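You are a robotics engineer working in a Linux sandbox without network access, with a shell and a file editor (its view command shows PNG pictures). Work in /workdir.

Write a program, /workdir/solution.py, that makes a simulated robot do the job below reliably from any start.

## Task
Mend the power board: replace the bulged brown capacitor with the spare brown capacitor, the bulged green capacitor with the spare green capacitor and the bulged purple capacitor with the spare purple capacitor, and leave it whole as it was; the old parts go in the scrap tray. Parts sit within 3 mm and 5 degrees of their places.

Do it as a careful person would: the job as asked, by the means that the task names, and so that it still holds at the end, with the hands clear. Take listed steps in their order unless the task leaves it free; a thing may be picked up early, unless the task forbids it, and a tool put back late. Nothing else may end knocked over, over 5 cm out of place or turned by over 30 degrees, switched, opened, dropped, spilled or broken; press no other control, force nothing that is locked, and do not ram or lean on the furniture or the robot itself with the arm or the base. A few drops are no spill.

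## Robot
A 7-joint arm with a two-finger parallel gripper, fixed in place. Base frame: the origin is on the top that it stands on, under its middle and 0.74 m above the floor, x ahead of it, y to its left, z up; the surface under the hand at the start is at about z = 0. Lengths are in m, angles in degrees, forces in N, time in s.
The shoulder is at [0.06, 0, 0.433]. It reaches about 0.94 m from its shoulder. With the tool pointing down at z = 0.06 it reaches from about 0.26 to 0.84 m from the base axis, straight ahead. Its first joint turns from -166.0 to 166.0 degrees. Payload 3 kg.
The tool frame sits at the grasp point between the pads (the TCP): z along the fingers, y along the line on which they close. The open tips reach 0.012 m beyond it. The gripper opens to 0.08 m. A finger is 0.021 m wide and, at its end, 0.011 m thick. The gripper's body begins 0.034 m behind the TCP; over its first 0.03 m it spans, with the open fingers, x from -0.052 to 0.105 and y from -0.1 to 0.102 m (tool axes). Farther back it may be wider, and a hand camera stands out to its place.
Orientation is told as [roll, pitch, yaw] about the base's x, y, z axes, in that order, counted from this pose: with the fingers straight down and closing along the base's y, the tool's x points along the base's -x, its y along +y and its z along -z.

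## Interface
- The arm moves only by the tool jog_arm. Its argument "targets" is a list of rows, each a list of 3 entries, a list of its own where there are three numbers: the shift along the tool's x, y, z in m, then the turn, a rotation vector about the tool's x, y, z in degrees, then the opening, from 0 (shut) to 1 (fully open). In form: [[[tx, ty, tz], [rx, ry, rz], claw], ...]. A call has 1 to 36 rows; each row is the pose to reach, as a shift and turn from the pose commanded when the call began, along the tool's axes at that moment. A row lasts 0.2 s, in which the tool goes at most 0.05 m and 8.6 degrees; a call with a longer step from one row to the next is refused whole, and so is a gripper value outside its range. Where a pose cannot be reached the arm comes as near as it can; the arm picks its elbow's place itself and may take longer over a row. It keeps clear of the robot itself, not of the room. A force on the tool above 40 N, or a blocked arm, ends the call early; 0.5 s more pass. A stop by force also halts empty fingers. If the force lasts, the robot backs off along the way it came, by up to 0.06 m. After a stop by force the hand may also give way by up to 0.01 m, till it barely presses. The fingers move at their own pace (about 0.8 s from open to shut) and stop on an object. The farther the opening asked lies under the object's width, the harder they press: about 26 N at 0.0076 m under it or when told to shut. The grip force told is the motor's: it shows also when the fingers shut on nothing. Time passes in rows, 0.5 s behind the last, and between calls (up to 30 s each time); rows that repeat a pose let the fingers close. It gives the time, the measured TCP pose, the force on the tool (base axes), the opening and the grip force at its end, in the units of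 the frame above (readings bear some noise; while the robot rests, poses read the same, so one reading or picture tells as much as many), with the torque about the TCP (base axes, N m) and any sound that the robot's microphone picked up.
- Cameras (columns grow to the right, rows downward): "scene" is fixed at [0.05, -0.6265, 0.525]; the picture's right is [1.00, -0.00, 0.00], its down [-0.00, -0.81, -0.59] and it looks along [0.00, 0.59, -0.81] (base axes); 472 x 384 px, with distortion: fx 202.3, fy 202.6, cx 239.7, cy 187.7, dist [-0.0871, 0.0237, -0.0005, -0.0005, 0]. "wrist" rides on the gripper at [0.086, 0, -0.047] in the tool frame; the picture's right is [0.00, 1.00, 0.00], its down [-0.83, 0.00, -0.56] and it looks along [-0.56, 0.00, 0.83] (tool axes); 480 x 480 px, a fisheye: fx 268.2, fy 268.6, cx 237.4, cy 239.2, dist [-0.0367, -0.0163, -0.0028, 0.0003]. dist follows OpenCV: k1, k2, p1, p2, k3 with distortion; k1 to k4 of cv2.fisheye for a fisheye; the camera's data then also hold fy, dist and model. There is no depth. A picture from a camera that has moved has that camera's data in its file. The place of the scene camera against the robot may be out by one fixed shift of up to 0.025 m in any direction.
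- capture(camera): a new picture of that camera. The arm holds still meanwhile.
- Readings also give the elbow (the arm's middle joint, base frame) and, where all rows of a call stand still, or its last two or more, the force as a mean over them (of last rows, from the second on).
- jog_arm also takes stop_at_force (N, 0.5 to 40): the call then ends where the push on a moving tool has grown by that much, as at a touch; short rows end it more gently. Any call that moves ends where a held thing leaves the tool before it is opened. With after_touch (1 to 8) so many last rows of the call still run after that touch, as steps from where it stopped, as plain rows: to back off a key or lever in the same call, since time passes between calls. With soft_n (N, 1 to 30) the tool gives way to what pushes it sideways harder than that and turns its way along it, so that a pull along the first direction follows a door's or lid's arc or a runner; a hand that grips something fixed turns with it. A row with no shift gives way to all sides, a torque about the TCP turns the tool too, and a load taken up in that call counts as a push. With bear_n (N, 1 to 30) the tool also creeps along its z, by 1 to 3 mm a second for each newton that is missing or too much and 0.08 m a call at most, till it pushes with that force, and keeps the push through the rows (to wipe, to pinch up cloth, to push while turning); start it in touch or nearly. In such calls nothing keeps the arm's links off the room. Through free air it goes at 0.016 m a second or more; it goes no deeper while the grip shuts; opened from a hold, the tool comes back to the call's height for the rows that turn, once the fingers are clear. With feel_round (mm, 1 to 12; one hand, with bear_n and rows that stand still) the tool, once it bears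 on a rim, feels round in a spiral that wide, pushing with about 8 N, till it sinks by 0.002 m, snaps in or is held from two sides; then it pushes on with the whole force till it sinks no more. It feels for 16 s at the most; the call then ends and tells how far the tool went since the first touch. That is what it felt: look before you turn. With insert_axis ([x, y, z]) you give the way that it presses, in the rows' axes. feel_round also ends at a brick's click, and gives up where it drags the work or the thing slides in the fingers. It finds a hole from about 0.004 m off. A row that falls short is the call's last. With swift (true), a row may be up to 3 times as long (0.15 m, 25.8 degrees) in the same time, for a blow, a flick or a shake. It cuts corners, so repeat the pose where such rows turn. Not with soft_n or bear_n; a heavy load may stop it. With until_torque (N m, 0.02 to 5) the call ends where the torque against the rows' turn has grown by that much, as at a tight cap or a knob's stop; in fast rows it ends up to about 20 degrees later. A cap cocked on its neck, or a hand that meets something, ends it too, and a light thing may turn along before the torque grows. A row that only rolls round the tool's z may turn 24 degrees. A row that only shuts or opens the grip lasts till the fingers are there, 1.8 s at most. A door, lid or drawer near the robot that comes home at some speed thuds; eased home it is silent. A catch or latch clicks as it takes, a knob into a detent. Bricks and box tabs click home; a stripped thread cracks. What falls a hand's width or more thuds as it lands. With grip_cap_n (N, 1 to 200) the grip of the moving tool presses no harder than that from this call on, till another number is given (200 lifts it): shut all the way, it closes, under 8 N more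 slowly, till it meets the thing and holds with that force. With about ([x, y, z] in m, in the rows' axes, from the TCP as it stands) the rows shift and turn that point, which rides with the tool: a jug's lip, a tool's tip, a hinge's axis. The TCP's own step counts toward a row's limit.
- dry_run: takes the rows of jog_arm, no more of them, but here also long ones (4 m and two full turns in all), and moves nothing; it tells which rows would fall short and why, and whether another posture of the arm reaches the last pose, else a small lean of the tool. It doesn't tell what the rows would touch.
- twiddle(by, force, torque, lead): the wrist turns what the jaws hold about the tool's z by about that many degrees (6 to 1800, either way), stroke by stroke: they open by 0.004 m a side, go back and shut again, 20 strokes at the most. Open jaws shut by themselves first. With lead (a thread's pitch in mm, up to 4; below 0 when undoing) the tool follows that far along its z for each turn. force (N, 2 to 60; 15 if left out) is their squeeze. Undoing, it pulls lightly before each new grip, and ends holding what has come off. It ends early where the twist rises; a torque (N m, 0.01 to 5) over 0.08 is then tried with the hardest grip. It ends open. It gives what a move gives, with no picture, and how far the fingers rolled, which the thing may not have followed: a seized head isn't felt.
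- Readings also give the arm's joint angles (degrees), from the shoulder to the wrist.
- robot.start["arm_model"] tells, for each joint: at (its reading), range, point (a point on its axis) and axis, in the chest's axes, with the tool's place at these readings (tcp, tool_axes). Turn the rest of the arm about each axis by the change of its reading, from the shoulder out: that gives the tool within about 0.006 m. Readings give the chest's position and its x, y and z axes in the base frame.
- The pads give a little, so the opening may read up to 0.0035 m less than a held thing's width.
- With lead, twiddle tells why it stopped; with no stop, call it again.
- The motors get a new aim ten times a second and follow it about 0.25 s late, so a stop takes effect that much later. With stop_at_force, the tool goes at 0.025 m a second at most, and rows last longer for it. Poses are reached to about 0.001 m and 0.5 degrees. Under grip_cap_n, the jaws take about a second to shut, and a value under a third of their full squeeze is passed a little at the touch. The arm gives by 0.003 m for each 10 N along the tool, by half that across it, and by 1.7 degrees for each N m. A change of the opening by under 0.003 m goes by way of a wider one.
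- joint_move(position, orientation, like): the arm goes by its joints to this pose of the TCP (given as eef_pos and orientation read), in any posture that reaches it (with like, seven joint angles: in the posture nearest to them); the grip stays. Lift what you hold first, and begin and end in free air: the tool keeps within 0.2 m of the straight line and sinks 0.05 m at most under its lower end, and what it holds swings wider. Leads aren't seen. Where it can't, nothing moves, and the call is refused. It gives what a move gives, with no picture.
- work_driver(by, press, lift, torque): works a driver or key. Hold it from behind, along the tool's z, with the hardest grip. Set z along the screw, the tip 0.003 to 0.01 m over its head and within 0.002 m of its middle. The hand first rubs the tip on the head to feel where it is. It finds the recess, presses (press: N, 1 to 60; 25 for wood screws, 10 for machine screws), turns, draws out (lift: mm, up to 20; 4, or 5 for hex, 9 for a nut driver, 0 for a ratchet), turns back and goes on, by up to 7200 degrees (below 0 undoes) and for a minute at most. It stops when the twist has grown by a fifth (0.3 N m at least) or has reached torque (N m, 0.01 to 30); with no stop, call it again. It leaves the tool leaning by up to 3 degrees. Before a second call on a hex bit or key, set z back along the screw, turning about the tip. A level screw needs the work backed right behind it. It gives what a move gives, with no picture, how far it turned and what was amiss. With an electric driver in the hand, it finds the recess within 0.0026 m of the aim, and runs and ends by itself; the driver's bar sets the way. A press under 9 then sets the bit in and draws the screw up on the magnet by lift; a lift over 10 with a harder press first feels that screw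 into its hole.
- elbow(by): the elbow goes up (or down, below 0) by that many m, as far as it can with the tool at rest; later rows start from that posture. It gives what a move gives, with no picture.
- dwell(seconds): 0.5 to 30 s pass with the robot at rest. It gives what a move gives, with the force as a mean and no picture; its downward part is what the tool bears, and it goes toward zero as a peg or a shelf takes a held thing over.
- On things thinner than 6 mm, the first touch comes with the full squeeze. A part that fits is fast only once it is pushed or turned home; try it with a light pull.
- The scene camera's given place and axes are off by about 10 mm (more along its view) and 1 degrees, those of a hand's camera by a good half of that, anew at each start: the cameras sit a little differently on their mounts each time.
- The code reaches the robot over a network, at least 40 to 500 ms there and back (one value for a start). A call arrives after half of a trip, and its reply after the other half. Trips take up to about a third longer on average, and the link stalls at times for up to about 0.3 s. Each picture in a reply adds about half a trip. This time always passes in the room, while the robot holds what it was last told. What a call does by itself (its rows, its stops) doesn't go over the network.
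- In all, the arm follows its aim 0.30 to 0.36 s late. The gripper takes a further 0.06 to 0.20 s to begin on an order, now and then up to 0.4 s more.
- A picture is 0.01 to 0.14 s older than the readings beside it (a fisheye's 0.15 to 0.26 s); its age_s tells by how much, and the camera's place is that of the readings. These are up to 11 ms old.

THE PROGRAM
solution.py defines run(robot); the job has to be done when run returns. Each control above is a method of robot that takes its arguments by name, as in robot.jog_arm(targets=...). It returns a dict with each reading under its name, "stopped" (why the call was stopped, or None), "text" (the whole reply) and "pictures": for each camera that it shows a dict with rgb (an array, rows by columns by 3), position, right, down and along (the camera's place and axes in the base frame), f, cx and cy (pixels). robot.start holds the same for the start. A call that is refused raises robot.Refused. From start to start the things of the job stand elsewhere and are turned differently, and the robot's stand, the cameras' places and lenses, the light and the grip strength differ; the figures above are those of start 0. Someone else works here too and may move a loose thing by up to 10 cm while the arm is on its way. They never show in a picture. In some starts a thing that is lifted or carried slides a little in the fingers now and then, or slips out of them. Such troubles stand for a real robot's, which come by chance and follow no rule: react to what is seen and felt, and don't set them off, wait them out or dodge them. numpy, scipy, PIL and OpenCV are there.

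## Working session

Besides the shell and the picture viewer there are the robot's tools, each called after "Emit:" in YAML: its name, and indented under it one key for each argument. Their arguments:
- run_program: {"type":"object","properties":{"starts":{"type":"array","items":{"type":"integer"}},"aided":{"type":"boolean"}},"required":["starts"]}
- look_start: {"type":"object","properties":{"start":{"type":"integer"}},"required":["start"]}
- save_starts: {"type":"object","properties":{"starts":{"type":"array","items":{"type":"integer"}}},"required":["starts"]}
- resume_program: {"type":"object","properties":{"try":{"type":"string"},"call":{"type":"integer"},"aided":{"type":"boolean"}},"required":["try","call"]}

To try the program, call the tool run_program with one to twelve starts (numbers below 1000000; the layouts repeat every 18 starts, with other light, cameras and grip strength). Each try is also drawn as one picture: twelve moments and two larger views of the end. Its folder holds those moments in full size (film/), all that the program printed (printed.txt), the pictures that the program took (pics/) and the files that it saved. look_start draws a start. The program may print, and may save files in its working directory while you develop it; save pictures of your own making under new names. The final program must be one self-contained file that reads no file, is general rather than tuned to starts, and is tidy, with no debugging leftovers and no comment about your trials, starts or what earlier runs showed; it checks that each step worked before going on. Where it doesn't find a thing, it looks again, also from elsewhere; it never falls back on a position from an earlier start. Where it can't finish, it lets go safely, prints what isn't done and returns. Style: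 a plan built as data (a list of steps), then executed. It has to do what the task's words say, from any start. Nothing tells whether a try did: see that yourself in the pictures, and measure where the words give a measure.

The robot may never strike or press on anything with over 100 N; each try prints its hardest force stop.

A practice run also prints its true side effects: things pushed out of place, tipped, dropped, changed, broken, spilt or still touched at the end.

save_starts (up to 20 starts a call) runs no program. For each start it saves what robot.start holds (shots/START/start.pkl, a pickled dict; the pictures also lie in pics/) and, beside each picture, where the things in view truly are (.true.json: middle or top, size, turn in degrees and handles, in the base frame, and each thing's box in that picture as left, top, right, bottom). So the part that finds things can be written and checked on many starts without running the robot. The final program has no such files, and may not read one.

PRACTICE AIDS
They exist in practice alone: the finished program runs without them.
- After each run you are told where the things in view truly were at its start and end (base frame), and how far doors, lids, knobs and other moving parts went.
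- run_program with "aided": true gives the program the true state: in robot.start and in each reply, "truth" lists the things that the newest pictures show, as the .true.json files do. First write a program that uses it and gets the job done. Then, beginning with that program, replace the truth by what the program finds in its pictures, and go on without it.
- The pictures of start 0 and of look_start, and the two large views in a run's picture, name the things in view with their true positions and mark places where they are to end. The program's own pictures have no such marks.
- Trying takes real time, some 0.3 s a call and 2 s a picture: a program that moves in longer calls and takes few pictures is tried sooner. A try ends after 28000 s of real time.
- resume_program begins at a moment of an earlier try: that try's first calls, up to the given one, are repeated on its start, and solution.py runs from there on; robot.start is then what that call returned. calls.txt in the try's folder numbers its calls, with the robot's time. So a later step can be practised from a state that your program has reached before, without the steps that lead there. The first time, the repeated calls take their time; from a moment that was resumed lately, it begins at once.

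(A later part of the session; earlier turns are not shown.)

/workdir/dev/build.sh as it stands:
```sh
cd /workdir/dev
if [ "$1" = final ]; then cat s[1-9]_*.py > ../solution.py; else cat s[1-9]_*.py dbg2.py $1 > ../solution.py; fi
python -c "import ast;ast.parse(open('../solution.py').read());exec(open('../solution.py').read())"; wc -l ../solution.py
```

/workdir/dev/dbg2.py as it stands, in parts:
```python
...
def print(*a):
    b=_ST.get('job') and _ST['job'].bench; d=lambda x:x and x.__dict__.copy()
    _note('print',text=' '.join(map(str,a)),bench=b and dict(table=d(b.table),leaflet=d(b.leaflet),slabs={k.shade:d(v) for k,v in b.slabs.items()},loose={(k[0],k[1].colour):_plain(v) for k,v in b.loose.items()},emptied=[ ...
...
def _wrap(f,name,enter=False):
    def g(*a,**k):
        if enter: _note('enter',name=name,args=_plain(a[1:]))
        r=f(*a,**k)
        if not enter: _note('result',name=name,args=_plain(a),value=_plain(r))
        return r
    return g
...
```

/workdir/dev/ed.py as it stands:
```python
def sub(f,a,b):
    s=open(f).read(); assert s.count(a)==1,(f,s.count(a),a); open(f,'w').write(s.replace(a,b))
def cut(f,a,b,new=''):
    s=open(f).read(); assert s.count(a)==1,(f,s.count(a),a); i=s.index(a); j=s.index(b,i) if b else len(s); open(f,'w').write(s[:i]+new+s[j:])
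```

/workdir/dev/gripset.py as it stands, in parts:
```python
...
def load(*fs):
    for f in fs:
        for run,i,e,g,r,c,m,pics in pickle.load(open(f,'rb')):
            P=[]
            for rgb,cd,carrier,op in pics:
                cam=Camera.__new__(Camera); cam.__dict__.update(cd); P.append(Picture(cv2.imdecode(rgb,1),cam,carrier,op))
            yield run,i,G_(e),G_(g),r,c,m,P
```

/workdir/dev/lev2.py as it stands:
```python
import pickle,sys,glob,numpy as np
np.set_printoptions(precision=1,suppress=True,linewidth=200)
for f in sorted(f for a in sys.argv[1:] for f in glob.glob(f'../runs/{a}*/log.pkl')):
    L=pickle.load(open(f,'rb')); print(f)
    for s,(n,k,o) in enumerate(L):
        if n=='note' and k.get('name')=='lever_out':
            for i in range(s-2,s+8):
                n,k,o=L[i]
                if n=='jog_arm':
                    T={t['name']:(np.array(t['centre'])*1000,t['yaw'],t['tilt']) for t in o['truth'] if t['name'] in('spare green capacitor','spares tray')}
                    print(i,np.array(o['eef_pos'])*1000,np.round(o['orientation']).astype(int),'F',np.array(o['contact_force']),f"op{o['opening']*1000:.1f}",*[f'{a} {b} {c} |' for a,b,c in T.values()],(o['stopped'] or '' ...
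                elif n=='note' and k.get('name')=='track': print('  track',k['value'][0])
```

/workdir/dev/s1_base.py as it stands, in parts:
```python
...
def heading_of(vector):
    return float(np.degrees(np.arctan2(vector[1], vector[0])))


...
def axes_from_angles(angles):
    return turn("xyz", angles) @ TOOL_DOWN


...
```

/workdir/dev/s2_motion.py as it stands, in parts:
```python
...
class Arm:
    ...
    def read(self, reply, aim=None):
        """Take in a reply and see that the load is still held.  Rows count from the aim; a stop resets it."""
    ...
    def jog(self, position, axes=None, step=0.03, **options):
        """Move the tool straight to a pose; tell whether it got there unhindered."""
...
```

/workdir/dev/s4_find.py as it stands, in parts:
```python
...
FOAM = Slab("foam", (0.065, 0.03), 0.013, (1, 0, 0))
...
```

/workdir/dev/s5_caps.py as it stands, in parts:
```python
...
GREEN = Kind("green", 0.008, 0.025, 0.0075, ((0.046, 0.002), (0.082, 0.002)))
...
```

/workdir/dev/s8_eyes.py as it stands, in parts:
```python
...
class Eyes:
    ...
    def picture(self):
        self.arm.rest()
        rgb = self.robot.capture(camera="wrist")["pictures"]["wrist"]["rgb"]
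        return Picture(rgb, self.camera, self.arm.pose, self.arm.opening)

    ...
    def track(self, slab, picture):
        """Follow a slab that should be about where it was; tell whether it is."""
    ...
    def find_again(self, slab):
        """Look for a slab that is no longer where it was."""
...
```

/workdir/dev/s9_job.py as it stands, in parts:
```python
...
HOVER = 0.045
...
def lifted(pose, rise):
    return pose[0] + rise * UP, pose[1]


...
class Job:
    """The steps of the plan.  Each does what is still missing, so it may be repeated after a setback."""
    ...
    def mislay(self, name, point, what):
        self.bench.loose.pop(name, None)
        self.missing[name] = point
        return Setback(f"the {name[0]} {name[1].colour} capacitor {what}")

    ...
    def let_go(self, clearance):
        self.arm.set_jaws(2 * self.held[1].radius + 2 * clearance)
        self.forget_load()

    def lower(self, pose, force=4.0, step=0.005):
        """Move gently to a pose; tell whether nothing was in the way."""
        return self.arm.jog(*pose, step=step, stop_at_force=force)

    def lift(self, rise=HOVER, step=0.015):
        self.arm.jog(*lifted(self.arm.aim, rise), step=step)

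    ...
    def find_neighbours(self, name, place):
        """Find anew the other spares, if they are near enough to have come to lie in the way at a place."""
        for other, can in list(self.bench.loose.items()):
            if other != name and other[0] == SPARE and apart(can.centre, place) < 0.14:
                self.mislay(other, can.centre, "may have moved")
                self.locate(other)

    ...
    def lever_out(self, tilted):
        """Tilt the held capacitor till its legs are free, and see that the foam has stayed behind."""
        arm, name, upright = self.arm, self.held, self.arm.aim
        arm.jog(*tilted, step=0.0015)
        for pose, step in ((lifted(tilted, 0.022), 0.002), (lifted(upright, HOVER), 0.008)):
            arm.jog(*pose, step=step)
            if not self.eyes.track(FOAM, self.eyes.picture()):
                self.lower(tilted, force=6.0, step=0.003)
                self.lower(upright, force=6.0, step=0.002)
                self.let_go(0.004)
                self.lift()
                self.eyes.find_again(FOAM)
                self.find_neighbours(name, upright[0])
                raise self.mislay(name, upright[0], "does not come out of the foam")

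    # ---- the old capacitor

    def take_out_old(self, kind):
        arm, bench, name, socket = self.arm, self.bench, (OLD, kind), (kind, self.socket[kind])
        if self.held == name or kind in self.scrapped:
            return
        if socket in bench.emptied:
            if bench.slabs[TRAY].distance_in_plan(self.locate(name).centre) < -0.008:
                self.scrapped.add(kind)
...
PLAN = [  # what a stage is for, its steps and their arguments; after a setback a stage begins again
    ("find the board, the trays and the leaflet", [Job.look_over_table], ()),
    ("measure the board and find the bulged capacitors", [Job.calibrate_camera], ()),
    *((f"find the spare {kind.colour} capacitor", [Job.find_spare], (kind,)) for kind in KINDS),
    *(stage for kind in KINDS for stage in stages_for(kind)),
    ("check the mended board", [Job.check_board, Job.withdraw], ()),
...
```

Emit:
run_program:
  starts: [4149,4152,4167,4170,4188,4206,4224,4062]
  aided: true

```text
start 4149: the program ran to its end; ended at 211 s after 149 calls; force stops 0; side effects: none; picture: runs/060_start4149/film.png
truly, at the start (base frame, m): dead power board middle [0.3, 0.088, 0.031], turned -4.0 degrees; spare brown capacitor middle [0.506, 0.004, 0.009], turned -36.0 degrees; spare green capacitor middle [0.576, 0.041, 0.023], turned -70.0 degrees; spare purple capacitor middle [0.457, -0.017, 0.006], turned -90.0 degrees; bulged brown capacitor middle [0.267, 0.054, 0.045], turned -4.0 degrees; bulged green capacitor middle [0.346, 0.086, 0.041], turned -4.0 degrees; bulged purple capacitor middle [0.377, 0.046, 0.039], turned -4.0 degrees; scrap top [0.525, 0.175, 0.004], turned 0.0 degrees; spares tray middle [0.607, 0.006, 0.007], turned 2.0 degrees
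truly, at the end (base frame, m): dead power board middle [0.3, 0.088, 0.031], turned -4.0 degrees; spare brown capacitor middle [0.506, 0.004, 0.009], turned -36.0 degrees; spare green capacitor middle [0.346, 0.087, 0.04], turned -4.0 degrees; spare purple capacitor middle [0.457, -0.017, 0.006], turned -90.0 degrees; bulged brown capacitor middle [0.268, 0.054, 0.045], turned -4.0 degrees; bulged green capacitor middle [0.52, 0.184, 0.012], turned -59.0 degrees; bulged purple capacitor middle [0.377, 0.046, 0.039], turned -4.0 degrees; scrap top [0.525, 0.175, 0.004], turned 0.0 degrees; scrap tray middle [0.525, 0.175, 0.014], turned 0.0 degrees; spares tray middle [0.605, 0.006, 0.007], turned 2.0 degrees; orange plug middle [0.216, 0.328, 0.009], turned 0.0 degrees; repair leaflet middle [0.481, 0.37, 0.133], turned -5.0 degrees; red plug middle [0.181, 0.328, 0.009], turned 0.0 degrees; orange lead middle [0.216, 0.441, 0.006]; green plug middle [0.041, 0.328, 0.009], turned 0.0 degrees; red lead middle [0.181, 0.441, 0.006]
7 of 7 cpu 16 MB 257 []

start 4152: the program ran to its end; ended at 267 s after 231 calls; force stops 0; side effects: none; picture: runs/060_start4152/film.png
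truly, at the start (base frame, m): dead power board middle [0.276, -0.156, 0.031], turned -77.0 degrees; spare brown capacitor middle [0.419, -0.527, 0.009], turned 133.0 degrees; spare green capacitor middle [0.382, -0.328, 0.023], turned -107.0 degrees; spare purple capacitor middle [0.43, -0.353, 0.006], turned -4.0 degrees; bulged brown capacitor middle [0.234, -0.135, 0.045], turned -77.0 degrees; bulged green capacitor middle [0.289, -0.2, 0.041], turned -77.0 degrees; bulged purple capacitor middle [0.259, -0.242, 0.039], turned -77.0 degrees; scrap top [0.517, -0.274, 0.004], turned -32.0 degrees; spares tray middle [0.395, -0.39, 0.007], turned -45.0 degrees
truly, at the end (base frame, m): dead power board middle [0.276, -0.156, 0.031], turned -77.0 degrees; spare brown capacitor middle [0.419, -0.527, 0.009], turned 133.0 degrees; spare green capacitor middle [0.289, -0.201, 0.04], turned -77.0 degrees; spare purple capacitor middle [0.461, -0.318, 0.007], turned -115.0 degrees; bulged brown capacitor middle [0.234, -0.135, 0.045], turned -77.0 degrees; bulged green capacitor middle [0.548, -0.288, 0.012], turned -103.0 degrees; bulged purple capacitor middle [0.259, -0.242, 0.039], turned -77.0 degrees; scrap top [0.517, -0.274, 0.004], turned -32.0 degrees; spares tray middle [0.397, -0.389, 0.007], turned -46.0 degrees; scrap tray middle [0.517, -0.274, 0.014], turned -32.0 degrees; orange plug middle [0.385, 0.079, 0.009], turned -45.0 degrees; red plug middle [0.36, 0.104, 0.009], turned -45.0 degrees; purple plug middle [0.335, 0.129, 0.009], turned -45.0 degrees; repair leaflet middle [0.618, -0.059, 0.133], turned -53.0 degrees; pink plug middle [0.31, 0.153, 0.009], turned -45.0 degrees; white plug middle [0.286, 0.178, 0.009], turned -45.0 degrees
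7 of 7 cpu 21 MB 258 ['the spare green capacitor does not come out of the foam']

start 4167: the program ran to its end; ended at 167 s after 148 calls; force stops 0; side effects: none; picture: runs/060_start4167/film.png
truly, at the start (base frame, m): dead power board middle [0.3, 0.088, 0.031], turned -4.0 degrees; spare brown capacitor middle [0.506, 0.004, 0.009], turned -36.0 degrees; spare green capacitor middle [0.576, 0.04, 0.023], turned -70.0 degrees; spare purple capacitor middle [0.457, -0.018, 0.006], turned -90.0 degrees; bulged brown capacitor middle [0.268, 0.054, 0.045], turned -4.0 degrees; bulged green capacitor middle [0.346, 0.086, 0.041], turned -4.0 degrees; bulged purple capacitor middle [0.377, 0.046, 0.039], turned -4.0 degrees; scrap top [0.525, 0.175, 0.004], turned 0.0 degrees; spares tray middle [0.607, 0.006, 0.007], turned 2.0 degrees
truly, at the end (base frame, m): dead power board middle [0.3, 0.088, 0.031], turned -4.0 degrees; spare brown capacitor middle [0.506, 0.004, 0.009], turned -36.0 degrees; spare green capacitor middle [0.345, 0.086, 0.04], turned -4.0 degrees; spare purple capacitor middle [0.457, -0.018, 0.006], turned -90.0 degrees; bulged brown capacitor middle [0.268, 0.054, 0.045], turned -4.0 degrees; bulged purple capacitor middle [0.377, 0.046, 0.039], turned -4.0 degrees; scrap top [0.525, 0.175, 0.004], turned 0.0 degrees; scrap tray middle [0.525, 0.175, 0.014], turned 0.0 degrees; spares tray middle [0.607, 0.005, 0.007], turned 4.0 degrees; orange plug middle [0.216, 0.328, 0.009], turned 0.0 degrees; repair leaflet middle [0.481, 0.37, 0.133], turned -5.0 degrees; red plug middle [0.181, 0.328, 0.009], turned 0.0 degrees; white plug middle [0.076, 0.328, 0.009], turned 0.0 degrees; orange lead middle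 [0.216, 0.441, 0.006]; green plug middle [0.041, 0.328, 0.009], turned 0.0 degrees; red lead middle [0.181, 0.441, 0.006]
7 of 7 cpu 15 MB 257 []

start 4170: the program ran to its end; ended at 194 s after 161 calls; force stops 0; side effects: none; picture: runs/060_start4170/film.png
truly, at the start (base frame, m): dead power board middle [0.276, -0.156, 0.031], turned -77.0 degrees; spare brown capacitor middle [0.419, -0.527, 0.009], turned 133.0 degrees; spare green capacitor middle [0.382, -0.328, 0.023], turned -107.0 degrees; spare purple capacitor middle [0.43, -0.353, 0.006], turned -4.0 degrees; bulged brown capacitor middle [0.234, -0.135, 0.045], turned -77.0 degrees; bulged green capacitor middle [0.289, -0.2, 0.041], turned -77.0 degrees; bulged purple capacitor middle [0.259, -0.242, 0.039], turned -77.0 degrees; scrap top [0.517, -0.274, 0.004], turned -32.0 degrees; spares tray middle [0.395, -0.39, 0.007], turned -45.0 degrees; scrap tray middle [0.517, -0.274, 0.014], turned -32.0 degrees
truly, at the end (base frame, m): dead power board middle [0.276, -0.156, 0.031], turned -77.0 degrees; spare brown capacitor middle [0.419, -0.527, 0.009], turned 133.0 degrees; spare green capacitor middle [0.289, -0.201, 0.04], turned -77.0 degrees; spare purple capacitor middle [0.456, -0.309, 0.006], turned -114.0 degrees; bulged brown capacitor middle [0.234, -0.135, 0.045], turned -77.0 degrees; bulged green capacitor middle [0.535, -0.279, 0.012], turned -104.0 degrees; bulged purple capacitor middle [0.259, -0.242, 0.039], turned -77.0 degrees; scrap top [0.517, -0.274, 0.004], turned -32.0 degrees; spares tray middle [0.397, -0.385, 0.007], turned -46.0 degrees; scrap tray middle [0.517, -0.274, 0.014], turned -32.0 degrees; orange plug middle [0.385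, 0.079, 0.009], turned -45.0 degrees; red plug middle [0.36, 0.104, 0.009], turned -45.0 degrees; purple plug middle [0.335, 0.129, 0.009], turned -45.0 degrees; repair leaflet middle [0.618, -0.059, 0.133], turned -53.0 degrees; pink plug middle [0.31, 0.153, 0.009], turned -45.0 degrees; orange lead middle [0.465, 0.159, 0.006]
7 of 7 cpu 17 MB 258 []

start 4188: the program ran to its end; ended at 299 s after 280 calls; force stops 0; side effects: none; picture: runs/060_start4188/film.png
truly, at the start (base frame, m): dead power board middle [0.276, -0.156, 0.031], turned -77.0 degrees; spare brown capacitor middle [0.419, -0.527, 0.009], turned 133.0 degrees; spare green capacitor middle [0.382, -0.328, 0.023], turned -107.0 degrees; spare purple capacitor middle [0.43, -0.353, 0.006], turned -4.0 degrees; bulged brown capacitor middle [0.234, -0.135, 0.045], turned -77.0 degrees; bulged green capacitor middle [0.289, -0.2, 0.041], turned -77.0 degrees; bulged purple capacitor middle [0.259, -0.242, 0.039], turned -77.0 degrees; scrap top [0.517, -0.274, 0.004], turned -32.0 degrees; scrap tray middle [0.517, -0.274, 0.014], turned -32.0 degrees; spares tray middle [0.395, -0.39, 0.007], turned -45.0 degrees; repair leaflet middle [0.618, -0.059, 0.133], turned -53.0 degrees; dust blower middle [0.741, -0.298, 0.059], turned 135.0 degrees; orange plug middle [0.385, 0.079, 0.009], turned -45.0 degrees; dusting brush middle [0.787, -0.245, 0.065], turned 135.0 degrees; swab tube middle [0.791, -0.348, 0.047], turned -45.0 degrees
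truly, at the end (base frame, m): dead power board middle [0.276, -0.156, 0.031], turned -77.0 degrees; spare brown capacitor middle [0.419, -0.527, 0.009], turned 133.0 degrees; spare green capacitor middle [0.289, -0.2, 0.04], turned -77.0 degrees; spare purple capacitor middle [0.43, -0.353, 0.006], turned -4.0 degrees; bulged brown capacitor middle [0.234, -0.135, 0.045], turned -77.0 degrees; bulged green capacitor middle [0.551, -0.286, 0.012], turned -104.0 degrees; bulged purple capacitor middle [0.259, -0.242, 0.039], turned -77.0 degrees; scrap top [0.517, -0.274, 0.004], turned -32.0 degrees; spares tray middle [0.395, -0.389, 0.007], turned -46.0 degrees; scrap tray middle [0.517, -0.274, 0.014], turned -32.0 degrees; repair leaflet middle [0.618, -0.059, 0.133], turned -53.0 degrees; white plug middle [0.286, 0.178, 0.009], turned -45.0 degrees; brown plug middle [0.236, 0.228, 0.009], turned -45.0 degrees
7 of 7 cpu 27 MB 266 ['the spare green capacitor does not come out of the foam']

start 4206: the program ran to its end; ended at 252 s after 176 calls; force stops 1, the hardest at 40 N; side effects: none; picture: runs/060_start4206/film.png
truly, at the start (base frame, m): dead power board middle [0.276, -0.156, 0.031], turned -77.0 degrees; spare brown capacitor middle [0.419, -0.527, 0.009], turned 133.0 degrees; spare green capacitor middle [0.382, -0.328, 0.023], turned -107.0 degrees; spare purple capacitor middle [0.43, -0.353, 0.006], turned -4.0 degrees; bulged brown capacitor middle [0.234, -0.135, 0.045], turned -77.0 degrees; bulged green capacitor middle [0.289, -0.2, 0.041], turned -77.0 degrees; bulged purple capacitor middle [0.259, -0.242, 0.039], turned -77.0 degrees; scrap top [0.517, -0.274, 0.004], turned -32.0 degrees; spares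 tray middle [0.395, -0.39, 0.007], turned -45.0 degrees; scrap tray middle [0.517, -0.274, 0.014], turned -32.0 degrees
truly, at the end (base frame, m): dead power board middle [0.276, -0.156, 0.031], turned -77.0 degrees; spare brown capacitor middle [0.419, -0.527, 0.009], turned 133.0 degrees; spare green capacitor middle [0.289, -0.2, 0.04], turned -77.0 degrees; spare purple capacitor middle [0.43, -0.353, 0.006], turned -4.0 degrees; bulged brown capacitor middle [0.234, -0.135, 0.045], turned -77.0 degrees; bulged green capacitor middle [0.544, -0.286, 0.012], turned -105.0 degrees; bulged purple capacitor middle [0.259, -0.242, 0.039], turned -77.0 degrees; scrap top [0.517, -0.274, 0.004], turned -32.0 degrees; spares tray middle [0.395, -0.386, 0.007], turned -46.0 degrees; scrap tray middle [0.517, -0.274, 0.014], turned -32.0 degrees; orange plug middle [0.385, 0.079, 0.009], turned -45.0 degrees; repair leaflet middle [0.618, -0.059, 0.133], turned -53.0 degrees; red plug middle [0.36, 0.104, 0.009], turned -45.0 degrees; purple plug middle [0.335, 0.129, 0.009], turned -45.0 degrees; pink plug middle [0.31, 0.153, 0.009], turned -45.0 degrees; white plug middle [0.286, 0.178, 0.009], turned -45.0 degrees
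7 of 7 cpu 16 MB 263 []

start 4224: the program ran to its end; ended at 189 s after 162 calls; force stops 0; side effects: none; picture: runs/060_start4224/film.png
truly, at the start (base frame, m): dead power board middle [0.276, -0.156, 0.031], turned -77.0 degrees; spare brown capacitor middle [0.419, -0.527, 0.009], turned 133.0 degrees; spare green capacitor middle [0.382, -0.328, 0.023], turned -107.0 degrees; spare purple capacitor middle [0.43, -0.353, 0.006], turned -4.0 degrees; bulged brown capacitor middle [0.234, -0.135, 0.045], turned -77.0 degrees; bulged green capacitor middle [0.289, -0.2, 0.041], turned -77.0 degrees; bulged purple capacitor middle [0.259, -0.242, 0.039], turned -77.0 degrees; scrap top [0.517, -0.274, 0.004], turned -32.0 degrees; repair leaflet middle [0.618, -0.059, 0.133], turned -53.0 degrees; orange plug middle [0.385, 0.079, 0.009], turned -45.0 degrees; orange lead middle [0.465, 0.159, 0.006]; red plug middle [0.36, 0.104, 0.009], turned -45.0 degrees; red lead middle [0.44, 0.184, 0.006]; purple plug middle [0.335, 0.129, 0.009], turned -45.0 degrees; purple lead middle [0.415, 0.209, 0.006]; pink plug middle [0.31, 0.153, 0.009], turned -45.0 degrees
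truly, at the end (base frame, m): dead power board middle [0.276, -0.156, 0.031], turned -77.0 degrees; spare brown capacitor middle [0.419, -0.527, 0.009], turned 133.0 degrees; spare green capacitor middle [0.289, -0.201, 0.04], turned -77.0 degrees; spare purple capacitor middle [0.43, -0.353, 0.006], turned -4.0 degrees; bulged brown capacitor middle [0.234, -0.135, 0.045], turned -77.0 degrees; bulged green capacitor middle [0.529, -0.277, 0.012], turned -107.0 degrees; bulged purple capacitor middle [0.259, -0.242, 0.039], turned -77.0 degrees; scrap top [0.517, -0.274, 0.004], turned -32.0 degrees; spares tray middle [0.393, -0.389, 0.007], turned -47.0 degrees; scrap tray middle [0.517, -0.274, 0.014], turned -32.0 degrees; orange plug middle [0.385, 0.079, 0.009], turned -45.0 degrees; red plug middle [0.36, 0.104, 0.009], turned -45.0 degrees; purple plug middle [0.335, 0.129, 0.009], turned -45.0 degrees; repair leaflet middle [0.618, -0.059, 0.133], turned -53.0 degrees; pink plug middle [0.31, 0.153, 0.009], turned -45.0 degrees; white plug middle [0.286, 0.178, 0.009], turned -45.0 degrees
7 of 7 cpu 15 MB 258 []

start 4062: the program ran to its end; ended at 251 s after 212 calls; force stops 0; side effects: none; picture: runs/060_start4062/film.png
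truly, at the start (base frame, m): dead power board middle [0.276, -0.156, 0.031], turned -77.0 degrees; spare brown capacitor middle [0.419, -0.527, 0.009], turned 133.0 degrees; spare green capacitor middle [0.382, -0.328, 0.023], turned -107.0 degrees; spare purple capacitor middle [0.43, -0.353, 0.006], turned -4.0 degrees; bulged brown capacitor middle [0.234, -0.135, 0.045], turned -77.0 degrees; bulged green capacitor middle [0.289, -0.2, 0.041], turned -77.0 degrees; bulged purple capacitor middle [0.259, -0.242, 0.039], turned -77.0 degrees; scrap top [0.517, -0.274, 0.004], turned -32.0 degrees; repair leaflet middle [0.618, -0.059, 0.133], turned -53.0 degrees; orange plug middle [0.385, 0.079, 0.009], turned -45.0 degrees; red plug middle [0.36, 0.104, 0.009], turned -45.0 degrees; orange lead middle [0.465, 0.159, 0.006]; purple plug middle [0.335, 0.129, 0.009], turned -45.0 degrees; red lead middle [0.44, 0.184, 0.006]; purple lead middle [0.415, 0.209, 0.006]; pink plug middle [0.31, 0.153, 0.009], turned -45.0 degrees
truly, at the end (base frame, m): dead power board middle [0.276, -0.156, 0.031], turned -77.0 degrees; spare brown capacitor middle [0.419, -0.527, 0.009], turned 133.0 degrees; spare green capacitor middle [0.289, -0.2, 0.04], turned -77.0 degrees; spare purple capacitor middle [0.43, -0.353, 0.006], turned -4.0 degrees; bulged brown capacitor middle [0.234, -0.135, 0.045], turned -77.0 degrees; bulged green capacitor middle [0.524, -0.297, 0.012], turned -156.0 degrees; bulged purple capacitor middle [0.259, -0.242, 0.039], turned -77.0 degrees; scrap top [0.517, -0.274, 0.004], turned -32.0 degrees; spares tray middle [0.395, -0.387, 0.007], turned -46.0 degrees; scrap tray middle [0.517, -0.274, 0.014], turned -32.0 degrees; orange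 plug middle [0.385, 0.079, 0.009], turned -45.0 degrees; repair leaflet middle [0.618, -0.059, 0.133], turned -53.0 degrees; red plug middle [0.36, 0.104, 0.009], turned -45.0 degrees; purple plug middle [0.335, 0.129, 0.009], turned -45.0 degrees; pink plug middle [0.31, 0.153, 0.009], turned -45.0 degrees; white plug middle [0.286, 0.178, 0.009], turned -45.0 degrees
7 of 7 cpu 19 MB 267 ['the fingers are empty', 'the bulged green capacitor has slipped out of the fingers']
```

```bash
cd /workdir/dev; sed -i 's/range(s-2,s+8)/range(s+1,s+12)/' lev2.py; python lev2.py 060
```

```text
../runs/060_start4062/log.pkl
272 [ 390.9 -337.6   37. ] [32  0 46] F [-0.9  1.1  4.6] op14.9 [ 387. -333.   27.] -109.0 31 | [ 393. -391.    8.] -46.0 1 | 
273 [ 391.  -336.9   57.8] [33  0 46] F [0.8 0.1 0.2] op14.9 [ 387. -333.   48.] -110.0 32 | [ 395. -387.   19.] -43.0 10 | 
  track True
278 [ 381.3 -327.6   80.2] [ 0  0 46] F [ 0.3 -0.2  0.9] op14.9 [ 382. -328.   68.] -107.0 2 | [ 395. -387.    7.] -46.0 0 | 
  track True
../runs/060_start4149/log.pkl
203 [590.1  40.9  36.7] [32  0 93] F [0.2 0.3 2.4] op15.2 [584.  41.  27.] -70.0 29 | [608.   5.   9.] 1.0 2 | 
204 [588.5  41.1  57.7] [33  0 93] F [-1.  -0.5  0.1] op14.6 [582.  41.  48.] -70.0 32 | [605.   6.   9.] 2.0 4 | 
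  track True
209 [576.2  40.8  79.7] [ 0  0 93] F [0.2 0.2 0.1] op14.6 [576.  41.  69.] -69.0 3 | [605.   6.   7.] 2.0 0 | 
  track True
../runs/060_start4152/log.pkl
213 [ 391.2 -338.7   36.9] [32  0 45] F [-0.2  0.8  3.1] op15.1 [ 387. -335.   27.] -109.0 31 | [ 394. -392.    8.] -45.0 1 | 
214 [ 391.3 -337.2   57.9] [33  0 45] F [-0.9 -0.6 -0.2] op15.1 [ 387. -333.   48.] -109.0 32 | [ 397. -387.   20.] -42.0 10 | 
  track False
219 [ 391.5 -338.1   37.2] [32  0 45] F [0.  0.7 4.2] op15.0 [ 387. -334.   27.] -109.0 31 | [ 397. -389.    6.] -46.0 0 | 
220 [ 388.2 -335.    38.3] [22  0 45] F [-0.2 -0.5  1.1] op15.0 [ 385. -332.   28.] -108.0 22 | [ 397. -389.    7.] -46.0 0 | stopped in row 5: the force on the tool 
221 [ 388.3 -335.1   38.3] [22  0 45] F [ 0.  -0.8 -0.6] op23.9 [ 394. -315.    8.] 108.0 90 | [ 397. -389.    7.] -46.0 0 | 
222 [ 386.8 -335.    83.2] [22  0 45] F [-0.1  0.   0. ] op23.9 [ 394. -315.    8.] 108.0 90 | [ 397. -389.    7.] -46.0 0 | 
../runs/060_start4167/log.pkl
202 [590.9  40.   36.6] [32  0 91] F [1.4 0.5 1.7] op15.4 [585.  39.  26.] -69.0 30 | [609.   4.   8.] 2.0 1 | 
203 [589.2  39.8  57.5] [33  0 91] F [ 0.5 -0.2 -0.7] op15.3 [582.  39.  47.] -68.0 32 | [607.   6.  21.] 6.0 11 | 
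  track True
208 [577.2  40.1  80.3] [ 0  0 91] F [ 0.7 -0.3 -0.6] op15.3 [577.  39.  68.] -67.0 4 | [607.   5.   7.] 4.0 0 | 
  track True
../runs/060_start4170/log.pkl
215 [ 391.4 -337.2   37.3] [32  0 45] F [-0.3  1.2  4.1] op15.1 [ 387. -333.   27.] -109.0 31 | [ 393. -390.    8.] -46.0 1 | 
216 [ 390.9 -335.7   57.8] [33  0 45] F [-0.1  0.5 -0.7] op15.1 [ 386. -331.   48.] -110.0 32 | [ 395. -386.   19.] -42.0 10 | 
  track True
221 [ 381.2 -326.7   79.3] [ 0  0 45] F [ 0.1 -0.3 -0.2] op15.1 [ 381. -327.   68.] -106.0 2 | [ 397. -385.    7.] -46.0 0 | 
  track True
../runs/060_start4188/log.pkl
213 [ 392.1 -337.7   37.6] [32  0 45] F [0.7 0.6 2.7] op15.0 [ 388. -334.   29.] -110.0 31 | [ 394. -391.    9.] -46.0 2 | 
214 [ 391.1 -336.5   57.8] [33  0 45] F [-0.1  0.  -0.7] op15.0 [ 387. -333.   49.] -110.0 32 | [ 396. -387.   20.] -42.0 10 | 
  track False
219 [ 391.3 -336.6   37.6] [32  0 45] F [ 0.1 -0.1  3.5] op15.0 [ 387. -333.   29.] -110.0 32 | [ 395. -389.    6.] -46.0 0 | 
220 [ 388.6 -332.9   37.1] [22  0 45] F [0.5 0.1 0.8] op15.0 [ 386. -330.   28.] -108.0 22 | [ 395. -389.    7.] -46.0 0 | stopped in row 4: the force on the tool 
221 [ 388.6 -332.9   37.1] [22  0 45] F [-0.3  0.6 -0.6] op24.2 [ 383. -301.    8.] -52.0 90 | [ 395. -389.    7.] -46.0 0 | 
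222 [ 387.4 -333.3   81.6] [22  0 45] F [-0.8 -0.3 -0.8] op24.2 [ 383. -301.    8.] -52.0 90 | [ 395. -389.    7.] -46.0 0 | 
../runs/060_start4206/log.pkl
216 [ 390.1 -335.5   35.2] [31  0 45] F [-0.2  0.2  0.1] op14.9 [ 386. -331.   25.] -110.0 30 | [ 392. -389.    7.] -46.0 0 | stopped in row 9: the force on the tool 
217 [ 390.7 -336.2   58.3] [33  0 46] F [-0.5  0.6 -0.1] op14.9 [ 386. -332.   48.] -110.0 32 | [ 395. -386.   19.] -43.0 12 | 
  track True
222 [ 382.4 -326.7   80.6] [ 0  0 46] F [0.  0.6 0.4] op14.9 [ 382. -327.   68.] -106.0 1 | [ 395. -386.    7.] -46.0 0 | 
  track True
../runs/060_start4224/log.pkl
214 [ 390.6 -335.9   37.3] [32  0 45] F [-1.   1.5  4.9] op15.1 [ 386. -332.   27.] -109.0 31 | [ 392. -389.    8.] -46.0 1 | 
215 [ 391.4 -336.8   58.1] [33  0 45] F [-1.5  1.  -0.8] op15.1 [ 387. -332.   48.] -110.0 32 | [ 395. -387.   20.] -43.0 10 | 
  track True
220 [ 382.1 -326.5   80. ] [ 0  0 45] F [-0.1 -0.5  0.3] op15.0 [ 382. -327.   68.] -106.0 1 | [ 393. -389.    7.] -47.0 0 | 
  track True
```

```bash
cd /workdir/dev; cat > lev3.py <<'EOF'
import pickle,sys,glob,numpy as np
exec(open('s1_base.py').read())
for f in sorted(f for a in sys.argv[1:] for f in glob.glob(f'../runs/{a}*/log.pkl')):
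    n=int(f.split('start')[1].split('/')[0].split('_')[0])
    if n%18 not in (9,12): continue
    L=pickle.load(open(f,'rb'))
    for s,(c,k,o) in enumerate(L):
        if c=='note' and k.get('name')=='lever_out':
            J=[o for c,k,o in L[s-3:s+12] if c=='jog_arm']; pre=[o for c,k,o in L[s-2:s] if c=='jog_arm'][-1]; J=[o for c,k,o in L[s:s+12] if c=='jog_arm']
            if not J[0].get('truth'): continue
            tz=[[round(t['centre'][2]*1000) for t in o['truth'] if t['name']=='spares tray'] for o in J[:3]]
            z=axes_from_angles(J[1]['orientation'])[:,2]; tr=[k['value'][0] for c,k,o in L[s:s+12] if c=='note' and k.get('name')=='track']
            print(f.split('/')[2],n%18,'grip z %.0f'%(pre['eef_pos'][2]*1000),'to %.0f tilt %.0f'%(heading_of(-z),np.degrees(np.arccos(-z[2]))),'tray z',tz,tr)
EOF
python lev3.py 048 049 05[0-7] 060
```

```text
048_start2007 9 grip z 35 to 3 tilt 33 tray z [[8], [7], [7]] [np.True_]
048_start2010 12 grip z 35 to -34 tilt 33 tray z [[8], [7], [7]] [np.True_]
049_start74568 12 grip z 36 to -44 tilt 27 tray z [[7], [20], [7]] [np.False_]
049_start74568 12 grip z 37 to -43 tilt 30 tray z [[8], [21], [8]] [np.False_]
049_start74568 12 grip z 39 to -44 tilt 30 tray z [[7], [7], [7]] [np.True_]
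051_start3015 9 grip z 35 to 2 tilt 33 tray z [[8], [22], [7]] [np.True_]
054_start3018 12 grip z 36 to -45 tilt 30 tray z [[7], [19], [7]] [np.False_]
055_start4005 9 grip z 34 to 2 tilt 33 tray z [[8], [8], [7]] [np.True_]
055_start4008 12 grip z 35 to -45 tilt 30 tray z [[7], [20], [7]] [np.False_]
055_start4008 12 grip z 38 to -45 tilt 30 tray z [[8], [21], [8]] [np.False_]
055_start4008 12 grip z 37 to -46 tilt 30 tray z [[8], [7], [7]] []
055_start4008 12 grip z 36 to -46 tilt 30 tray z [[8], [21], [7]] [np.False_]
056_start4005 9 grip z 25 to -7 tilt 23 tray z [[6], [7], [7]] [np.True_]
056_start4008 12 grip z 25 to -55 tilt 25 tray z [[6], [7], [7]] [np.True_]
056_start4023 9 grip z 25 to -9 tilt 25 tray z [[10], [21], [7]] [np.False_]
056_start4023 9 grip z 25 to -8 tilt 25 tray z [[9], [7], [7]] [np.True_]
056_start4026 12 grip z 25 to -55 tilt 25 tray z [[6], [7], [7]] [np.True_]
057_start4041 9 grip z 36 to 1 tilt 33 tray z [[7], [7], [7]] [np.True_]
057_start4044 12 grip z 27 to -45 tilt 26 tray z [[7], [19], [7]] [np.False_]
057_start4059 9 grip z 35 to 2 tilt 33 tray z [[8], [23], [7]] [np.False_]
057_start4059 9 grip z 34 to 5 tilt 33 tray z [[10], [7], [7]] [np.True_]
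057_start4062 12 grip z 25 to -45 tilt 26 tray z [[7], [19], [7]] [np.False_]
057_start4080 12 grip z 25 to -44 tilt 26 tray z [[7], [19], [7]] [np.False_]
057_start4098 12 grip z 25 to -46 tilt 26 tray z [[7], [7], [7]] [np.True_]
057_start4116 12 grip z 25 to -45 tilt 26 tray z [[7], [7], [7]] [np.True_]
057_start4134 12 grip z 27 to -45 tilt 26 tray z [[7], [7], [7]] [np.True_]
060_start4062 12 grip z 35 to -44 tilt 33 tray z [[8], [19], [7]] [np.True_, np.True_]
060_start4149 9 grip z 35 to 3 tilt 33 tray z [[9], [9], [7]] [np.True_, np.True_]
060_start4152 12 grip z 34 to -45 tilt 33 tray z [[8], [20], [6]] [np.False_]
060_start4167 9 grip z 36 to 1 tilt 33 tray z [[8], [21], [7]] [np.True_, np.True_]
060_start4170 12 grip z 35 to -44 tilt 33 tray z [[8], [19], [7]] [np.True_, np.True_]
060_start4188 12 grip z 33 to -45 tilt 33 tray z [[9], [20], [6]] [np.False_]
060_start4206 12 grip z 35 to -45 tilt 33 tray z [[7], [19], [7]] [np.True_, np.True_]
060_start4224 12 grip z 35 to -45 tilt 33 tray z [[8], [20], [7]] [np.True_, np.True_]
```

```bash
cd /workdir/dev; cat > e1.py <<'EOF'
from ed import *
f='s9_job.py'
cut(f,'''        arm.jog(*tilted, step=0.0015)
''','''    # ---- the old capacitor''','''        arm.jog(*tilted, step=0.0015)
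        self.lift(0.014, step=0.002)
        arm.jog(*lifted(upright, 0.02), step=0.002)
        arm.jog(*lifted(upright, HOVER), step=0.004)
        if not self.eyes.track(FOAM, self.eyes.picture()):
            self.lower(upright, force=6.0, step=0.003)
            self.let_go(0.004)
            self.lift()
            self.eyes.find_again(FOAM)
            self.find_neighbours(name, upright[0])
            raise self.mislay(name, upright[0], "does not come out of the foam")

''')
EOF
python e1.py; cat > x9.py <<'EOF'
PLAN[:]=PLAN[:5]+[("take green",[_wrap(Job.take_spare,'take_spare',True)],(GREEN,))]
TRIES=3
EOF
sh build.sh x9.py; sed -i 's/J\[:3\]/J[:4]/' lev3.py
```

```text
2087 ../solution.py
```

Emit:
run_program:
  starts: [4167,4152,4170,4188,4206,4059,4260,4278]
  aided: true

```text
start 4167: the program ran to its end; ended at 107 s after 92 calls; force stops 0; side effects: rc new green is still touched; picture: runs/061_start4167/film.png
truly, at the start (base frame, m): dead power board middle [0.3, 0.088, 0.031], turned -4.0 degrees; spare brown capacitor middle [0.506, 0.004, 0.009], turned -36.0 degrees; spare green capacitor middle [0.576, 0.04, 0.023], turned -70.0 degrees; spare purple capacitor middle [0.457, -0.018, 0.006], turned -90.0 degrees; bulged brown capacitor middle [0.268, 0.054, 0.045], turned -4.0 degrees; bulged green capacitor middle [0.346, 0.086, 0.041], turned -4.0 degrees; bulged purple capacitor middle [0.377, 0.046, 0.039], turned -4.0 degrees; scrap top [0.525, 0.175, 0.004], turned 0.0 degrees; spares tray middle [0.607, 0.006, 0.007], turned 2.0 degrees
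truly, at the end (base frame, m): dead power board middle [0.3, 0.088, 0.031], turned -4.0 degrees; spare brown capacitor middle [0.506, 0.004, 0.009], turned -36.0 degrees; spare green capacitor middle [0.577, 0.039, 0.067], turned -68.0 degrees; spare purple capacitor middle [0.457, -0.018, 0.006], turned -90.0 degrees; bulged brown capacitor middle [0.268, 0.054, 0.045], turned -4.0 degrees; bulged green capacitor middle [0.346, 0.086, 0.041], turned -4.0 degrees; bulged purple capacitor middle [0.377, 0.046, 0.039], turned -4.0 degrees; scrap top [0.525, 0.175, 0.004], turned 0.0 degrees; spares tray middle [0.608, 0.003, 0.007], turned 2.0 degrees; scrap tray middle [0.525, 0.175, 0.014], turned 0.0 degrees; dust blower middle [0.735, 0.313, 0.059], turned 180.0 degrees; repair leaflet middle [0.481, 0.37, 0.133], turned -5.0 degrees; swab tube middle [0.805, 0.313, 0.047], turned 0.0 degrees; yellow screen cloth middle [0.949, 0.051, 0.019]; screen spray middle [0.8, 0.383, 0.062], turned 0.0 degrees
6 of 6 cpu 10 MB 254 []

start 4152: the program ran to its end; ended at 127 s after 107 calls; force stops 0; side effects: rc new green is still touched; picture: runs/061_start4152/film.png
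truly, at the start (base frame, m): dead power board middle [0.276, -0.156, 0.031], turned -77.0 degrees; spare brown capacitor middle [0.419, -0.527, 0.009], turned 133.0 degrees; spare green capacitor middle [0.382, -0.328, 0.023], turned -107.0 degrees; spare purple capacitor middle [0.43, -0.353, 0.006], turned -4.0 degrees; bulged brown capacitor middle [0.234, -0.135, 0.045], turned -77.0 degrees; bulged green capacitor middle [0.289, -0.2, 0.041], turned -77.0 degrees; bulged purple capacitor middle [0.259, -0.242, 0.039], turned -77.0 degrees; scrap top [0.517, -0.274, 0.004], turned -32.0 degrees; spares tray middle [0.395, -0.39, 0.007], turned -45.0 degrees
truly, at the end (base frame, m): dead power board middle [0.276, -0.156, 0.031], turned -77.0 degrees; spare brown capacitor middle [0.419, -0.527, 0.009], turned 133.0 degrees; spare green capacitor middle [0.38, -0.328, 0.068], turned -106.0 degrees; spare purple capacitor middle [0.43, -0.353, 0.006], turned -4.0 degrees; bulged brown capacitor middle [0.234, -0.135, 0.045], turned -77.0 degrees; bulged green capacitor middle [0.289, -0.2, 0.041], turned -77.0 degrees; bulged purple capacitor middle [0.259, -0.242, 0.039], turned -77.0 degrees; scrap top [0.517, -0.274, 0.004], turned -32.0 degrees; spares tray middle [0.394, -0.39, 0.007], turned -43.0 degrees; scrap tray middle [0.517, -0.274, 0.014], turned -32.0 degrees; repair leaflet middle [0.618, -0.059, 0.133], turned -53.0 degrees; dust blower middle [0.741, -0.298, 0.059], turned 135.0 degrees; swab tube middle [0.791, -0.348, 0.047], turned -45.0 degrees; orange plug middle [0.385, 0.079, 0.009], turned -45.0 degrees; dusting brush middle [0.787, -0.245, 0.065], turned 135.0 degrees; red plug middle [0.36, 0.104, 0.009], turned -45.0 degrees
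6 of 6 cpu 10 MB 255 []

start 4170: the program ran to its end; ended at 130 s after 104 calls; force stops 0; side effects: rc new green is still touched; picture: runs/061_start4170/film.png
truly, at the start (base frame, m): dead power board middle [0.276, -0.156, 0.031], turned -77.0 degrees; spare brown capacitor middle [0.419, -0.527, 0.009], turned 133.0 degrees; spare green capacitor middle [0.382, -0.328, 0.023], turned -107.0 degrees; spare purple capacitor middle [0.43, -0.353, 0.006], turned -4.0 degrees; bulged brown capacitor middle [0.234, -0.135, 0.045], turned -77.0 degrees; bulged green capacitor middle [0.289, -0.2, 0.041], turned -77.0 degrees; bulged purple capacitor middle [0.259, -0.242, 0.039], turned -77.0 degrees; scrap top [0.517, -0.274, 0.004], turned -32.0 degrees; spares tray middle [0.395, -0.39, 0.007], turned -45.0 degrees; scrap tray middle [0.517, -0.274, 0.014], turned -32.0 degrees
truly, at the end (base frame, m): dead power board middle [0.276, -0.156, 0.031], turned -77.0 degrees; spare brown capacitor middle [0.419, -0.527, 0.009], turned 133.0 degrees; spare green capacitor middle [0.381, -0.327, 0.068], turned -107.0 degrees; spare purple capacitor middle [0.43, -0.353, 0.006], turned -4.0 degrees; bulged brown capacitor middle [0.234, -0.135, 0.045], turned -77.0 degrees; bulged green capacitor middle [0.289, -0.2, 0.041], turned -77.0 degrees; bulged purple capacitor middle [0.259, -0.242, 0.039], turned -77.0 degrees; spares tray middle [0.394, -0.39, 0.007], turned -43.0 degrees; scrap tray middle [0.517, -0.274, 0.014], turned -32.0 degrees; repair leaflet middle [0.618, -0.059, 0.133], turned -53.0 degrees; dust blower middle [0.741, -0.298, 0.059], turned 135.0 degrees; swab tube middle [0.791, -0.348, 0.047], turned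 -45.0 degrees; orange plug middle [0.385, 0.079, 0.009], turned -45.0 degrees; dusting brush middle [0.787, -0.245, 0.065], turned 135.0 degrees; red plug middle [0.36, 0.104, 0.009], turned -45.0 degrees
6 of 6 cpu 11 MB 256 []

start 4188: the program ran to its end; ended at 117 s after 102 calls; force stops 0; side effects: rc new green is still touched; picture: runs/061_start4188/film.png
truly, at the start (base frame, m): dead power board middle [0.276, -0.156, 0.031], turned -77.0 degrees; spare brown capacitor middle [0.419, -0.527, 0.009], turned 133.0 degrees; spare green capacitor middle [0.382, -0.328, 0.023], turned -107.0 degrees; spare purple capacitor middle [0.43, -0.353, 0.006], turned -4.0 degrees; bulged brown capacitor middle [0.234, -0.135, 0.045], turned -77.0 degrees; bulged green capacitor middle [0.289, -0.2, 0.041], turned -77.0 degrees; bulged purple capacitor middle [0.259, -0.242, 0.039], turned -77.0 degrees; scrap top [0.517, -0.274, 0.004], turned -32.0 degrees; scrap tray middle [0.517, -0.274, 0.014], turned -32.0 degrees; spares tray middle [0.395, -0.39, 0.007], turned -45.0 degrees; repair leaflet middle [0.618, -0.059, 0.133], turned -53.0 degrees; dust blower middle [0.741, -0.298, 0.059], turned 135.0 degrees; orange plug middle [0.385, 0.079, 0.009], turned -45.0 degrees; dusting brush middle [0.787, -0.245, 0.065], turned 135.0 degrees; swab tube middle [0.791, -0.348, 0.047], turned -45.0 degrees
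truly, at the end (base frame, m): dead power board middle [0.276, -0.156, 0.031], turned -77.0 degrees; spare brown capacitor middle [0.419, -0.527, 0.009], turned 133.0 degrees; spare green capacitor middle [0.382, -0.327, 0.068], turned -107.0 degrees; spare purple capacitor middle [0.43, -0.353, 0.006], turned -4.0 degrees; bulged brown capacitor middle [0.234, -0.135, 0.045], turned -77.0 degrees; bulged green capacitor middle [0.289, -0.2, 0.041], turned -77.0 degrees; bulged purple capacitor middle [0.259, -0.242, 0.039], turned -77.0 degrees; spares tray middle [0.395, -0.39, 0.007], turned -43.0 degrees; scrap tray middle [0.517, -0.274, 0.014], turned -32.0 degrees; repair leaflet middle [0.618, -0.059, 0.133], turned -53.0 degrees; dust blower middle [0.741, -0.298, 0.059], turned 135.0 degrees; swab tube middle [0.791, -0.348, 0.047], turned -45.0 degrees; orange plug middle [0.385, 0.079, 0.009], turned -45.0 degrees; dusting brush middle [0.787, -0.245, 0.065], turned 135.0 degrees; red plug middle [0.36, 0.104, 0.009], turned -45.0 degrees
6 of 6 cpu 10 MB 255 []

start 4206: the program ran to its end; ended at 153 s after 105 calls; force stops 0; side effects: rc new green is still touched; picture: runs/061_start4206/film.png
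truly, at the start (base frame, m): dead power board middle [0.276, -0.156, 0.031], turned -77.0 degrees; spare brown capacitor middle [0.419, -0.527, 0.009], turned 133.0 degrees; spare green capacitor middle [0.382, -0.328, 0.023], turned -107.0 degrees; spare purple capacitor middle [0.43, -0.353, 0.006], turned -4.0 degrees; bulged brown capacitor middle [0.234, -0.135, 0.045], turned -77.0 degrees; bulged green capacitor middle [0.289, -0.2, 0.041], turned -77.0 degrees; bulged purple capacitor middle [0.259, -0.242, 0.039], turned -77.0 degrees; scrap top [0.517, -0.274, 0.004], turned -32.0 degrees; spares tray middle [0.395, -0.39, 0.007], turned -45.0 degrees; scrap tray middle [0.517, -0.274, 0.014], turned -32.0 degrees
truly, at the end (base frame, m): dead power board middle [0.276, -0.156, 0.031], turned -77.0 degrees; spare brown capacitor middle [0.419, -0.527, 0.009], turned 133.0 degrees; spare green capacitor middle [0.381, -0.326, 0.069], turned -106.0 degrees; spare purple capacitor middle [0.43, -0.353, 0.006], turned -4.0 degrees; bulged brown capacitor middle [0.234, -0.135, 0.045], turned -77.0 degrees; bulged green capacitor middle [0.289, -0.2, 0.041], turned -77.0 degrees; bulged purple capacitor middle [0.259, -0.242, 0.039], turned -77.0 degrees; spares tray middle [0.393, -0.389, 0.007], turned -44.0 degrees; scrap tray middle [0.517, -0.274, 0.014], turned -32.0 degrees; repair leaflet middle [0.618, -0.059, 0.133], turned -53.0 degrees; dust blower middle [0.741, -0.298, 0.059], turned 135.0 degrees; swab tube middle [0.791, -0.348, 0.047], turned -45.0 degrees; orange plug middle [0.385, 0.079, 0.009], turned -45.0 degrees; dusting brush middle [0.787, -0.245, 0.065], turned 135.0 degrees; red plug middle [0.36, 0.104, 0.009], turned -45.0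 degrees
6 of 6 cpu 10 MB 255 []

start 4059: the program ran to its end; ended at 159 s after 150 calls; force stops 0; side effects: rc new green is still touched; picture: runs/061_start4059/film.png
truly, at the start (base frame, m): dead power board middle [0.3, 0.088, 0.031], turned -4.0 degrees; spare brown capacitor middle [0.506, 0.004, 0.009], turned -36.0 degrees; spare green capacitor middle [0.576, 0.041, 0.023], turned -70.0 degrees; spare purple capacitor middle [0.457, -0.017, 0.006], turned -90.0 degrees; bulged brown capacitor middle [0.267, 0.054, 0.045], turned -4.0 degrees; bulged green capacitor middle [0.346, 0.086, 0.041], turned -4.0 degrees; bulged purple capacitor middle [0.377, 0.046, 0.039], turned -4.0 degrees; scrap top [0.525, 0.175, 0.004], turned 0.0 degrees; spares tray middle [0.607, 0.006, 0.007], turned 2.0 degrees; scrap tray middle [0.525, 0.175, 0.014], turned 0.0 degrees
truly, at the end (base frame, m): dead power board middle [0.3, 0.088, 0.031], turned -4.0 degrees; spare brown capacitor middle [0.506, 0.004, 0.009], turned -36.0 degrees; spare green capacitor middle [0.577, 0.049, 0.07], turned -70.0 degrees; spare purple capacitor middle [0.457, -0.017, 0.006], turned -90.0 degrees; bulged brown capacitor middle [0.267, 0.054, 0.045], turned -4.0 degrees; bulged green capacitor middle [0.346, 0.086, 0.041], turned -4.0 degrees; bulged purple capacitor middle [0.377, 0.046, 0.039], turned -4.0 degrees; scrap top [0.525, 0.175, 0.004], turned 0.0 degrees; spares tray middle [0.603, 0.012, 0.039], turned -3.0 degrees; scrap tray middle [0.525, 0.175, 0.014], turned 0.0 degrees; dust blower middle [0.735, 0.313, 0.059], turned -180.0 degrees; repair leaflet middle [0.481, 0.37, 0.133], turned -5.0 degrees; swab tube middle [0.805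, 0.313, 0.047], turned 0.0 degrees; dusting brush middle [0.73, 0.383, 0.065], turned 180.0 degrees; yellow screen cloth middle [0.949, 0.051, 0.019]; screen spray middle [0.8, 0.383, 0.062], turned 0.0 degrees
6 of 6 cpu 14 MB 258 ['the fingers are empty', 'the spare green capacitor has slipped out of the fingers']

start 4260: the program ran to its end; ended at 123 s after 102 calls; force stops 0; side effects: rc new green is still touched; picture: runs/061_start4260/film.png
truly, at the start (base frame, m): dead power board middle [0.276, -0.156, 0.031], turned -77.0 degrees; spare brown capacitor middle [0.419, -0.527, 0.009], turned 133.0 degrees; spare green capacitor middle [0.382, -0.328, 0.023], turned -107.0 degrees; spare purple capacitor middle [0.43, -0.353, 0.006], turned -4.0 degrees; bulged brown capacitor middle [0.234, -0.135, 0.045], turned -77.0 degrees; bulged green capacitor middle [0.289, -0.2, 0.041], turned -77.0 degrees; bulged purple capacitor middle [0.259, -0.242, 0.039], turned -77.0 degrees; scrap top [0.517, -0.274, 0.004], turned -32.0 degrees; spares tray middle [0.395, -0.39, 0.007], turned -45.0 degrees
truly, at the end (base frame, m): dead power board middle [0.276, -0.156, 0.031], turned -77.0 degrees; spare brown capacitor middle [0.419, -0.527, 0.009], turned 133.0 degrees; spare green capacitor middle [0.381, -0.328, 0.067], turned -106.0 degrees; spare purple capacitor middle [0.43, -0.353, 0.006], turned -4.0 degrees; bulged brown capacitor middle [0.234, -0.135, 0.045], turned -77.0 degrees; bulged green capacitor middle [0.289, -0.2, 0.041], turned -77.0 degrees; bulged purple capacitor middle [0.259, -0.242, 0.039], turned -77.0 degrees; scrap top [0.517, -0.274, 0.004], turned -32.0 degrees; spares tray middle [0.393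, -0.39, 0.007], turned -45.0 degrees; scrap tray middle [0.517, -0.274, 0.014], turned -32.0 degrees; repair leaflet middle [0.618, -0.059, 0.133], turned -53.0 degrees; dust blower middle [0.741, -0.298, 0.059], turned 135.0 degrees; swab tube middle [0.791, -0.348, 0.047], turned -45.0 degrees; dusting brush middle [0.787, -0.245, 0.065], turned 135.0 degrees; orange plug middle [0.385, 0.079, 0.009], turned -45.0 degrees; red plug middle [0.36, 0.104, 0.009], turned -45.0 degrees
6 of 6 cpu 10 MB 255 []

start 4278: the program ran to its end; ended at 123 s after 101 calls; force stops 0; side effects: rc new green is still touched; picture: runs/061_start4278/film.png
truly, at the start (base frame, m): dead power board middle [0.276, -0.156, 0.031], turned -77.0 degrees; spare brown capacitor middle [0.419, -0.527, 0.009], turned 133.0 degrees; spare green capacitor middle [0.382, -0.328, 0.023], turned -107.0 degrees; spare purple capacitor middle [0.43, -0.353, 0.006], turned -4.0 degrees; bulged brown capacitor middle [0.234, -0.135, 0.045], turned -77.0 degrees; bulged green capacitor middle [0.289, -0.2, 0.041], turned -77.0 degrees; bulged purple capacitor middle [0.259, -0.242, 0.039], turned -77.0 degrees; scrap top [0.517, -0.274, 0.004], turned -32.0 degrees; spares tray middle [0.395, -0.39, 0.007], turned -45.0 degrees; scrap tray middle [0.517, -0.274, 0.014], turned -32.0 degrees; repair leaflet middle [0.618, -0.059, 0.133], turned -53.0 degrees
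truly, at the end (base frame, m): dead power board middle [0.276, -0.156, 0.031], turned -77.0 degrees; spare brown capacitor middle [0.419, -0.527, 0.009], turned 133.0 degrees; spare green capacitor middle [0.381, -0.327, 0.068], turned -106.0 degrees; spare purple capacitor middle [0.43, -0.353, 0.006], turned -4.0 degrees; bulged brown capacitor middle [0.234, -0.135, 0.045], turned -77.0 degrees; bulged green capacitor middle [0.289, -0.2, 0.041], turned -77.0 degrees; bulged purple capacitor middle [0.259, -0.242, 0.039], turned -77.0 degrees; spares tray middle [0.394, -0.39, 0.007], turned -44.0 degrees; scrap tray middle [0.517, -0.274, 0.014], turned -32.0 degrees; repair leaflet middle [0.618, -0.059, 0.133], turned -53.0 degrees; dust blower middle [0.741, -0.298, 0.059], turned 135.0 degrees; swab tube middle [0.791, -0.348, 0.047], turned -45.0 degrees; orange plug middle [0.385, 0.079, 0.009], turned -45.0 degrees; dusting brush middle [0.787, -0.245, 0.065], turned 135.0 degrees; red plug middle [0.36, 0.104, 0.009], turned -45.0 degrees
6 of 6 cpu 10 MB 255 []
```

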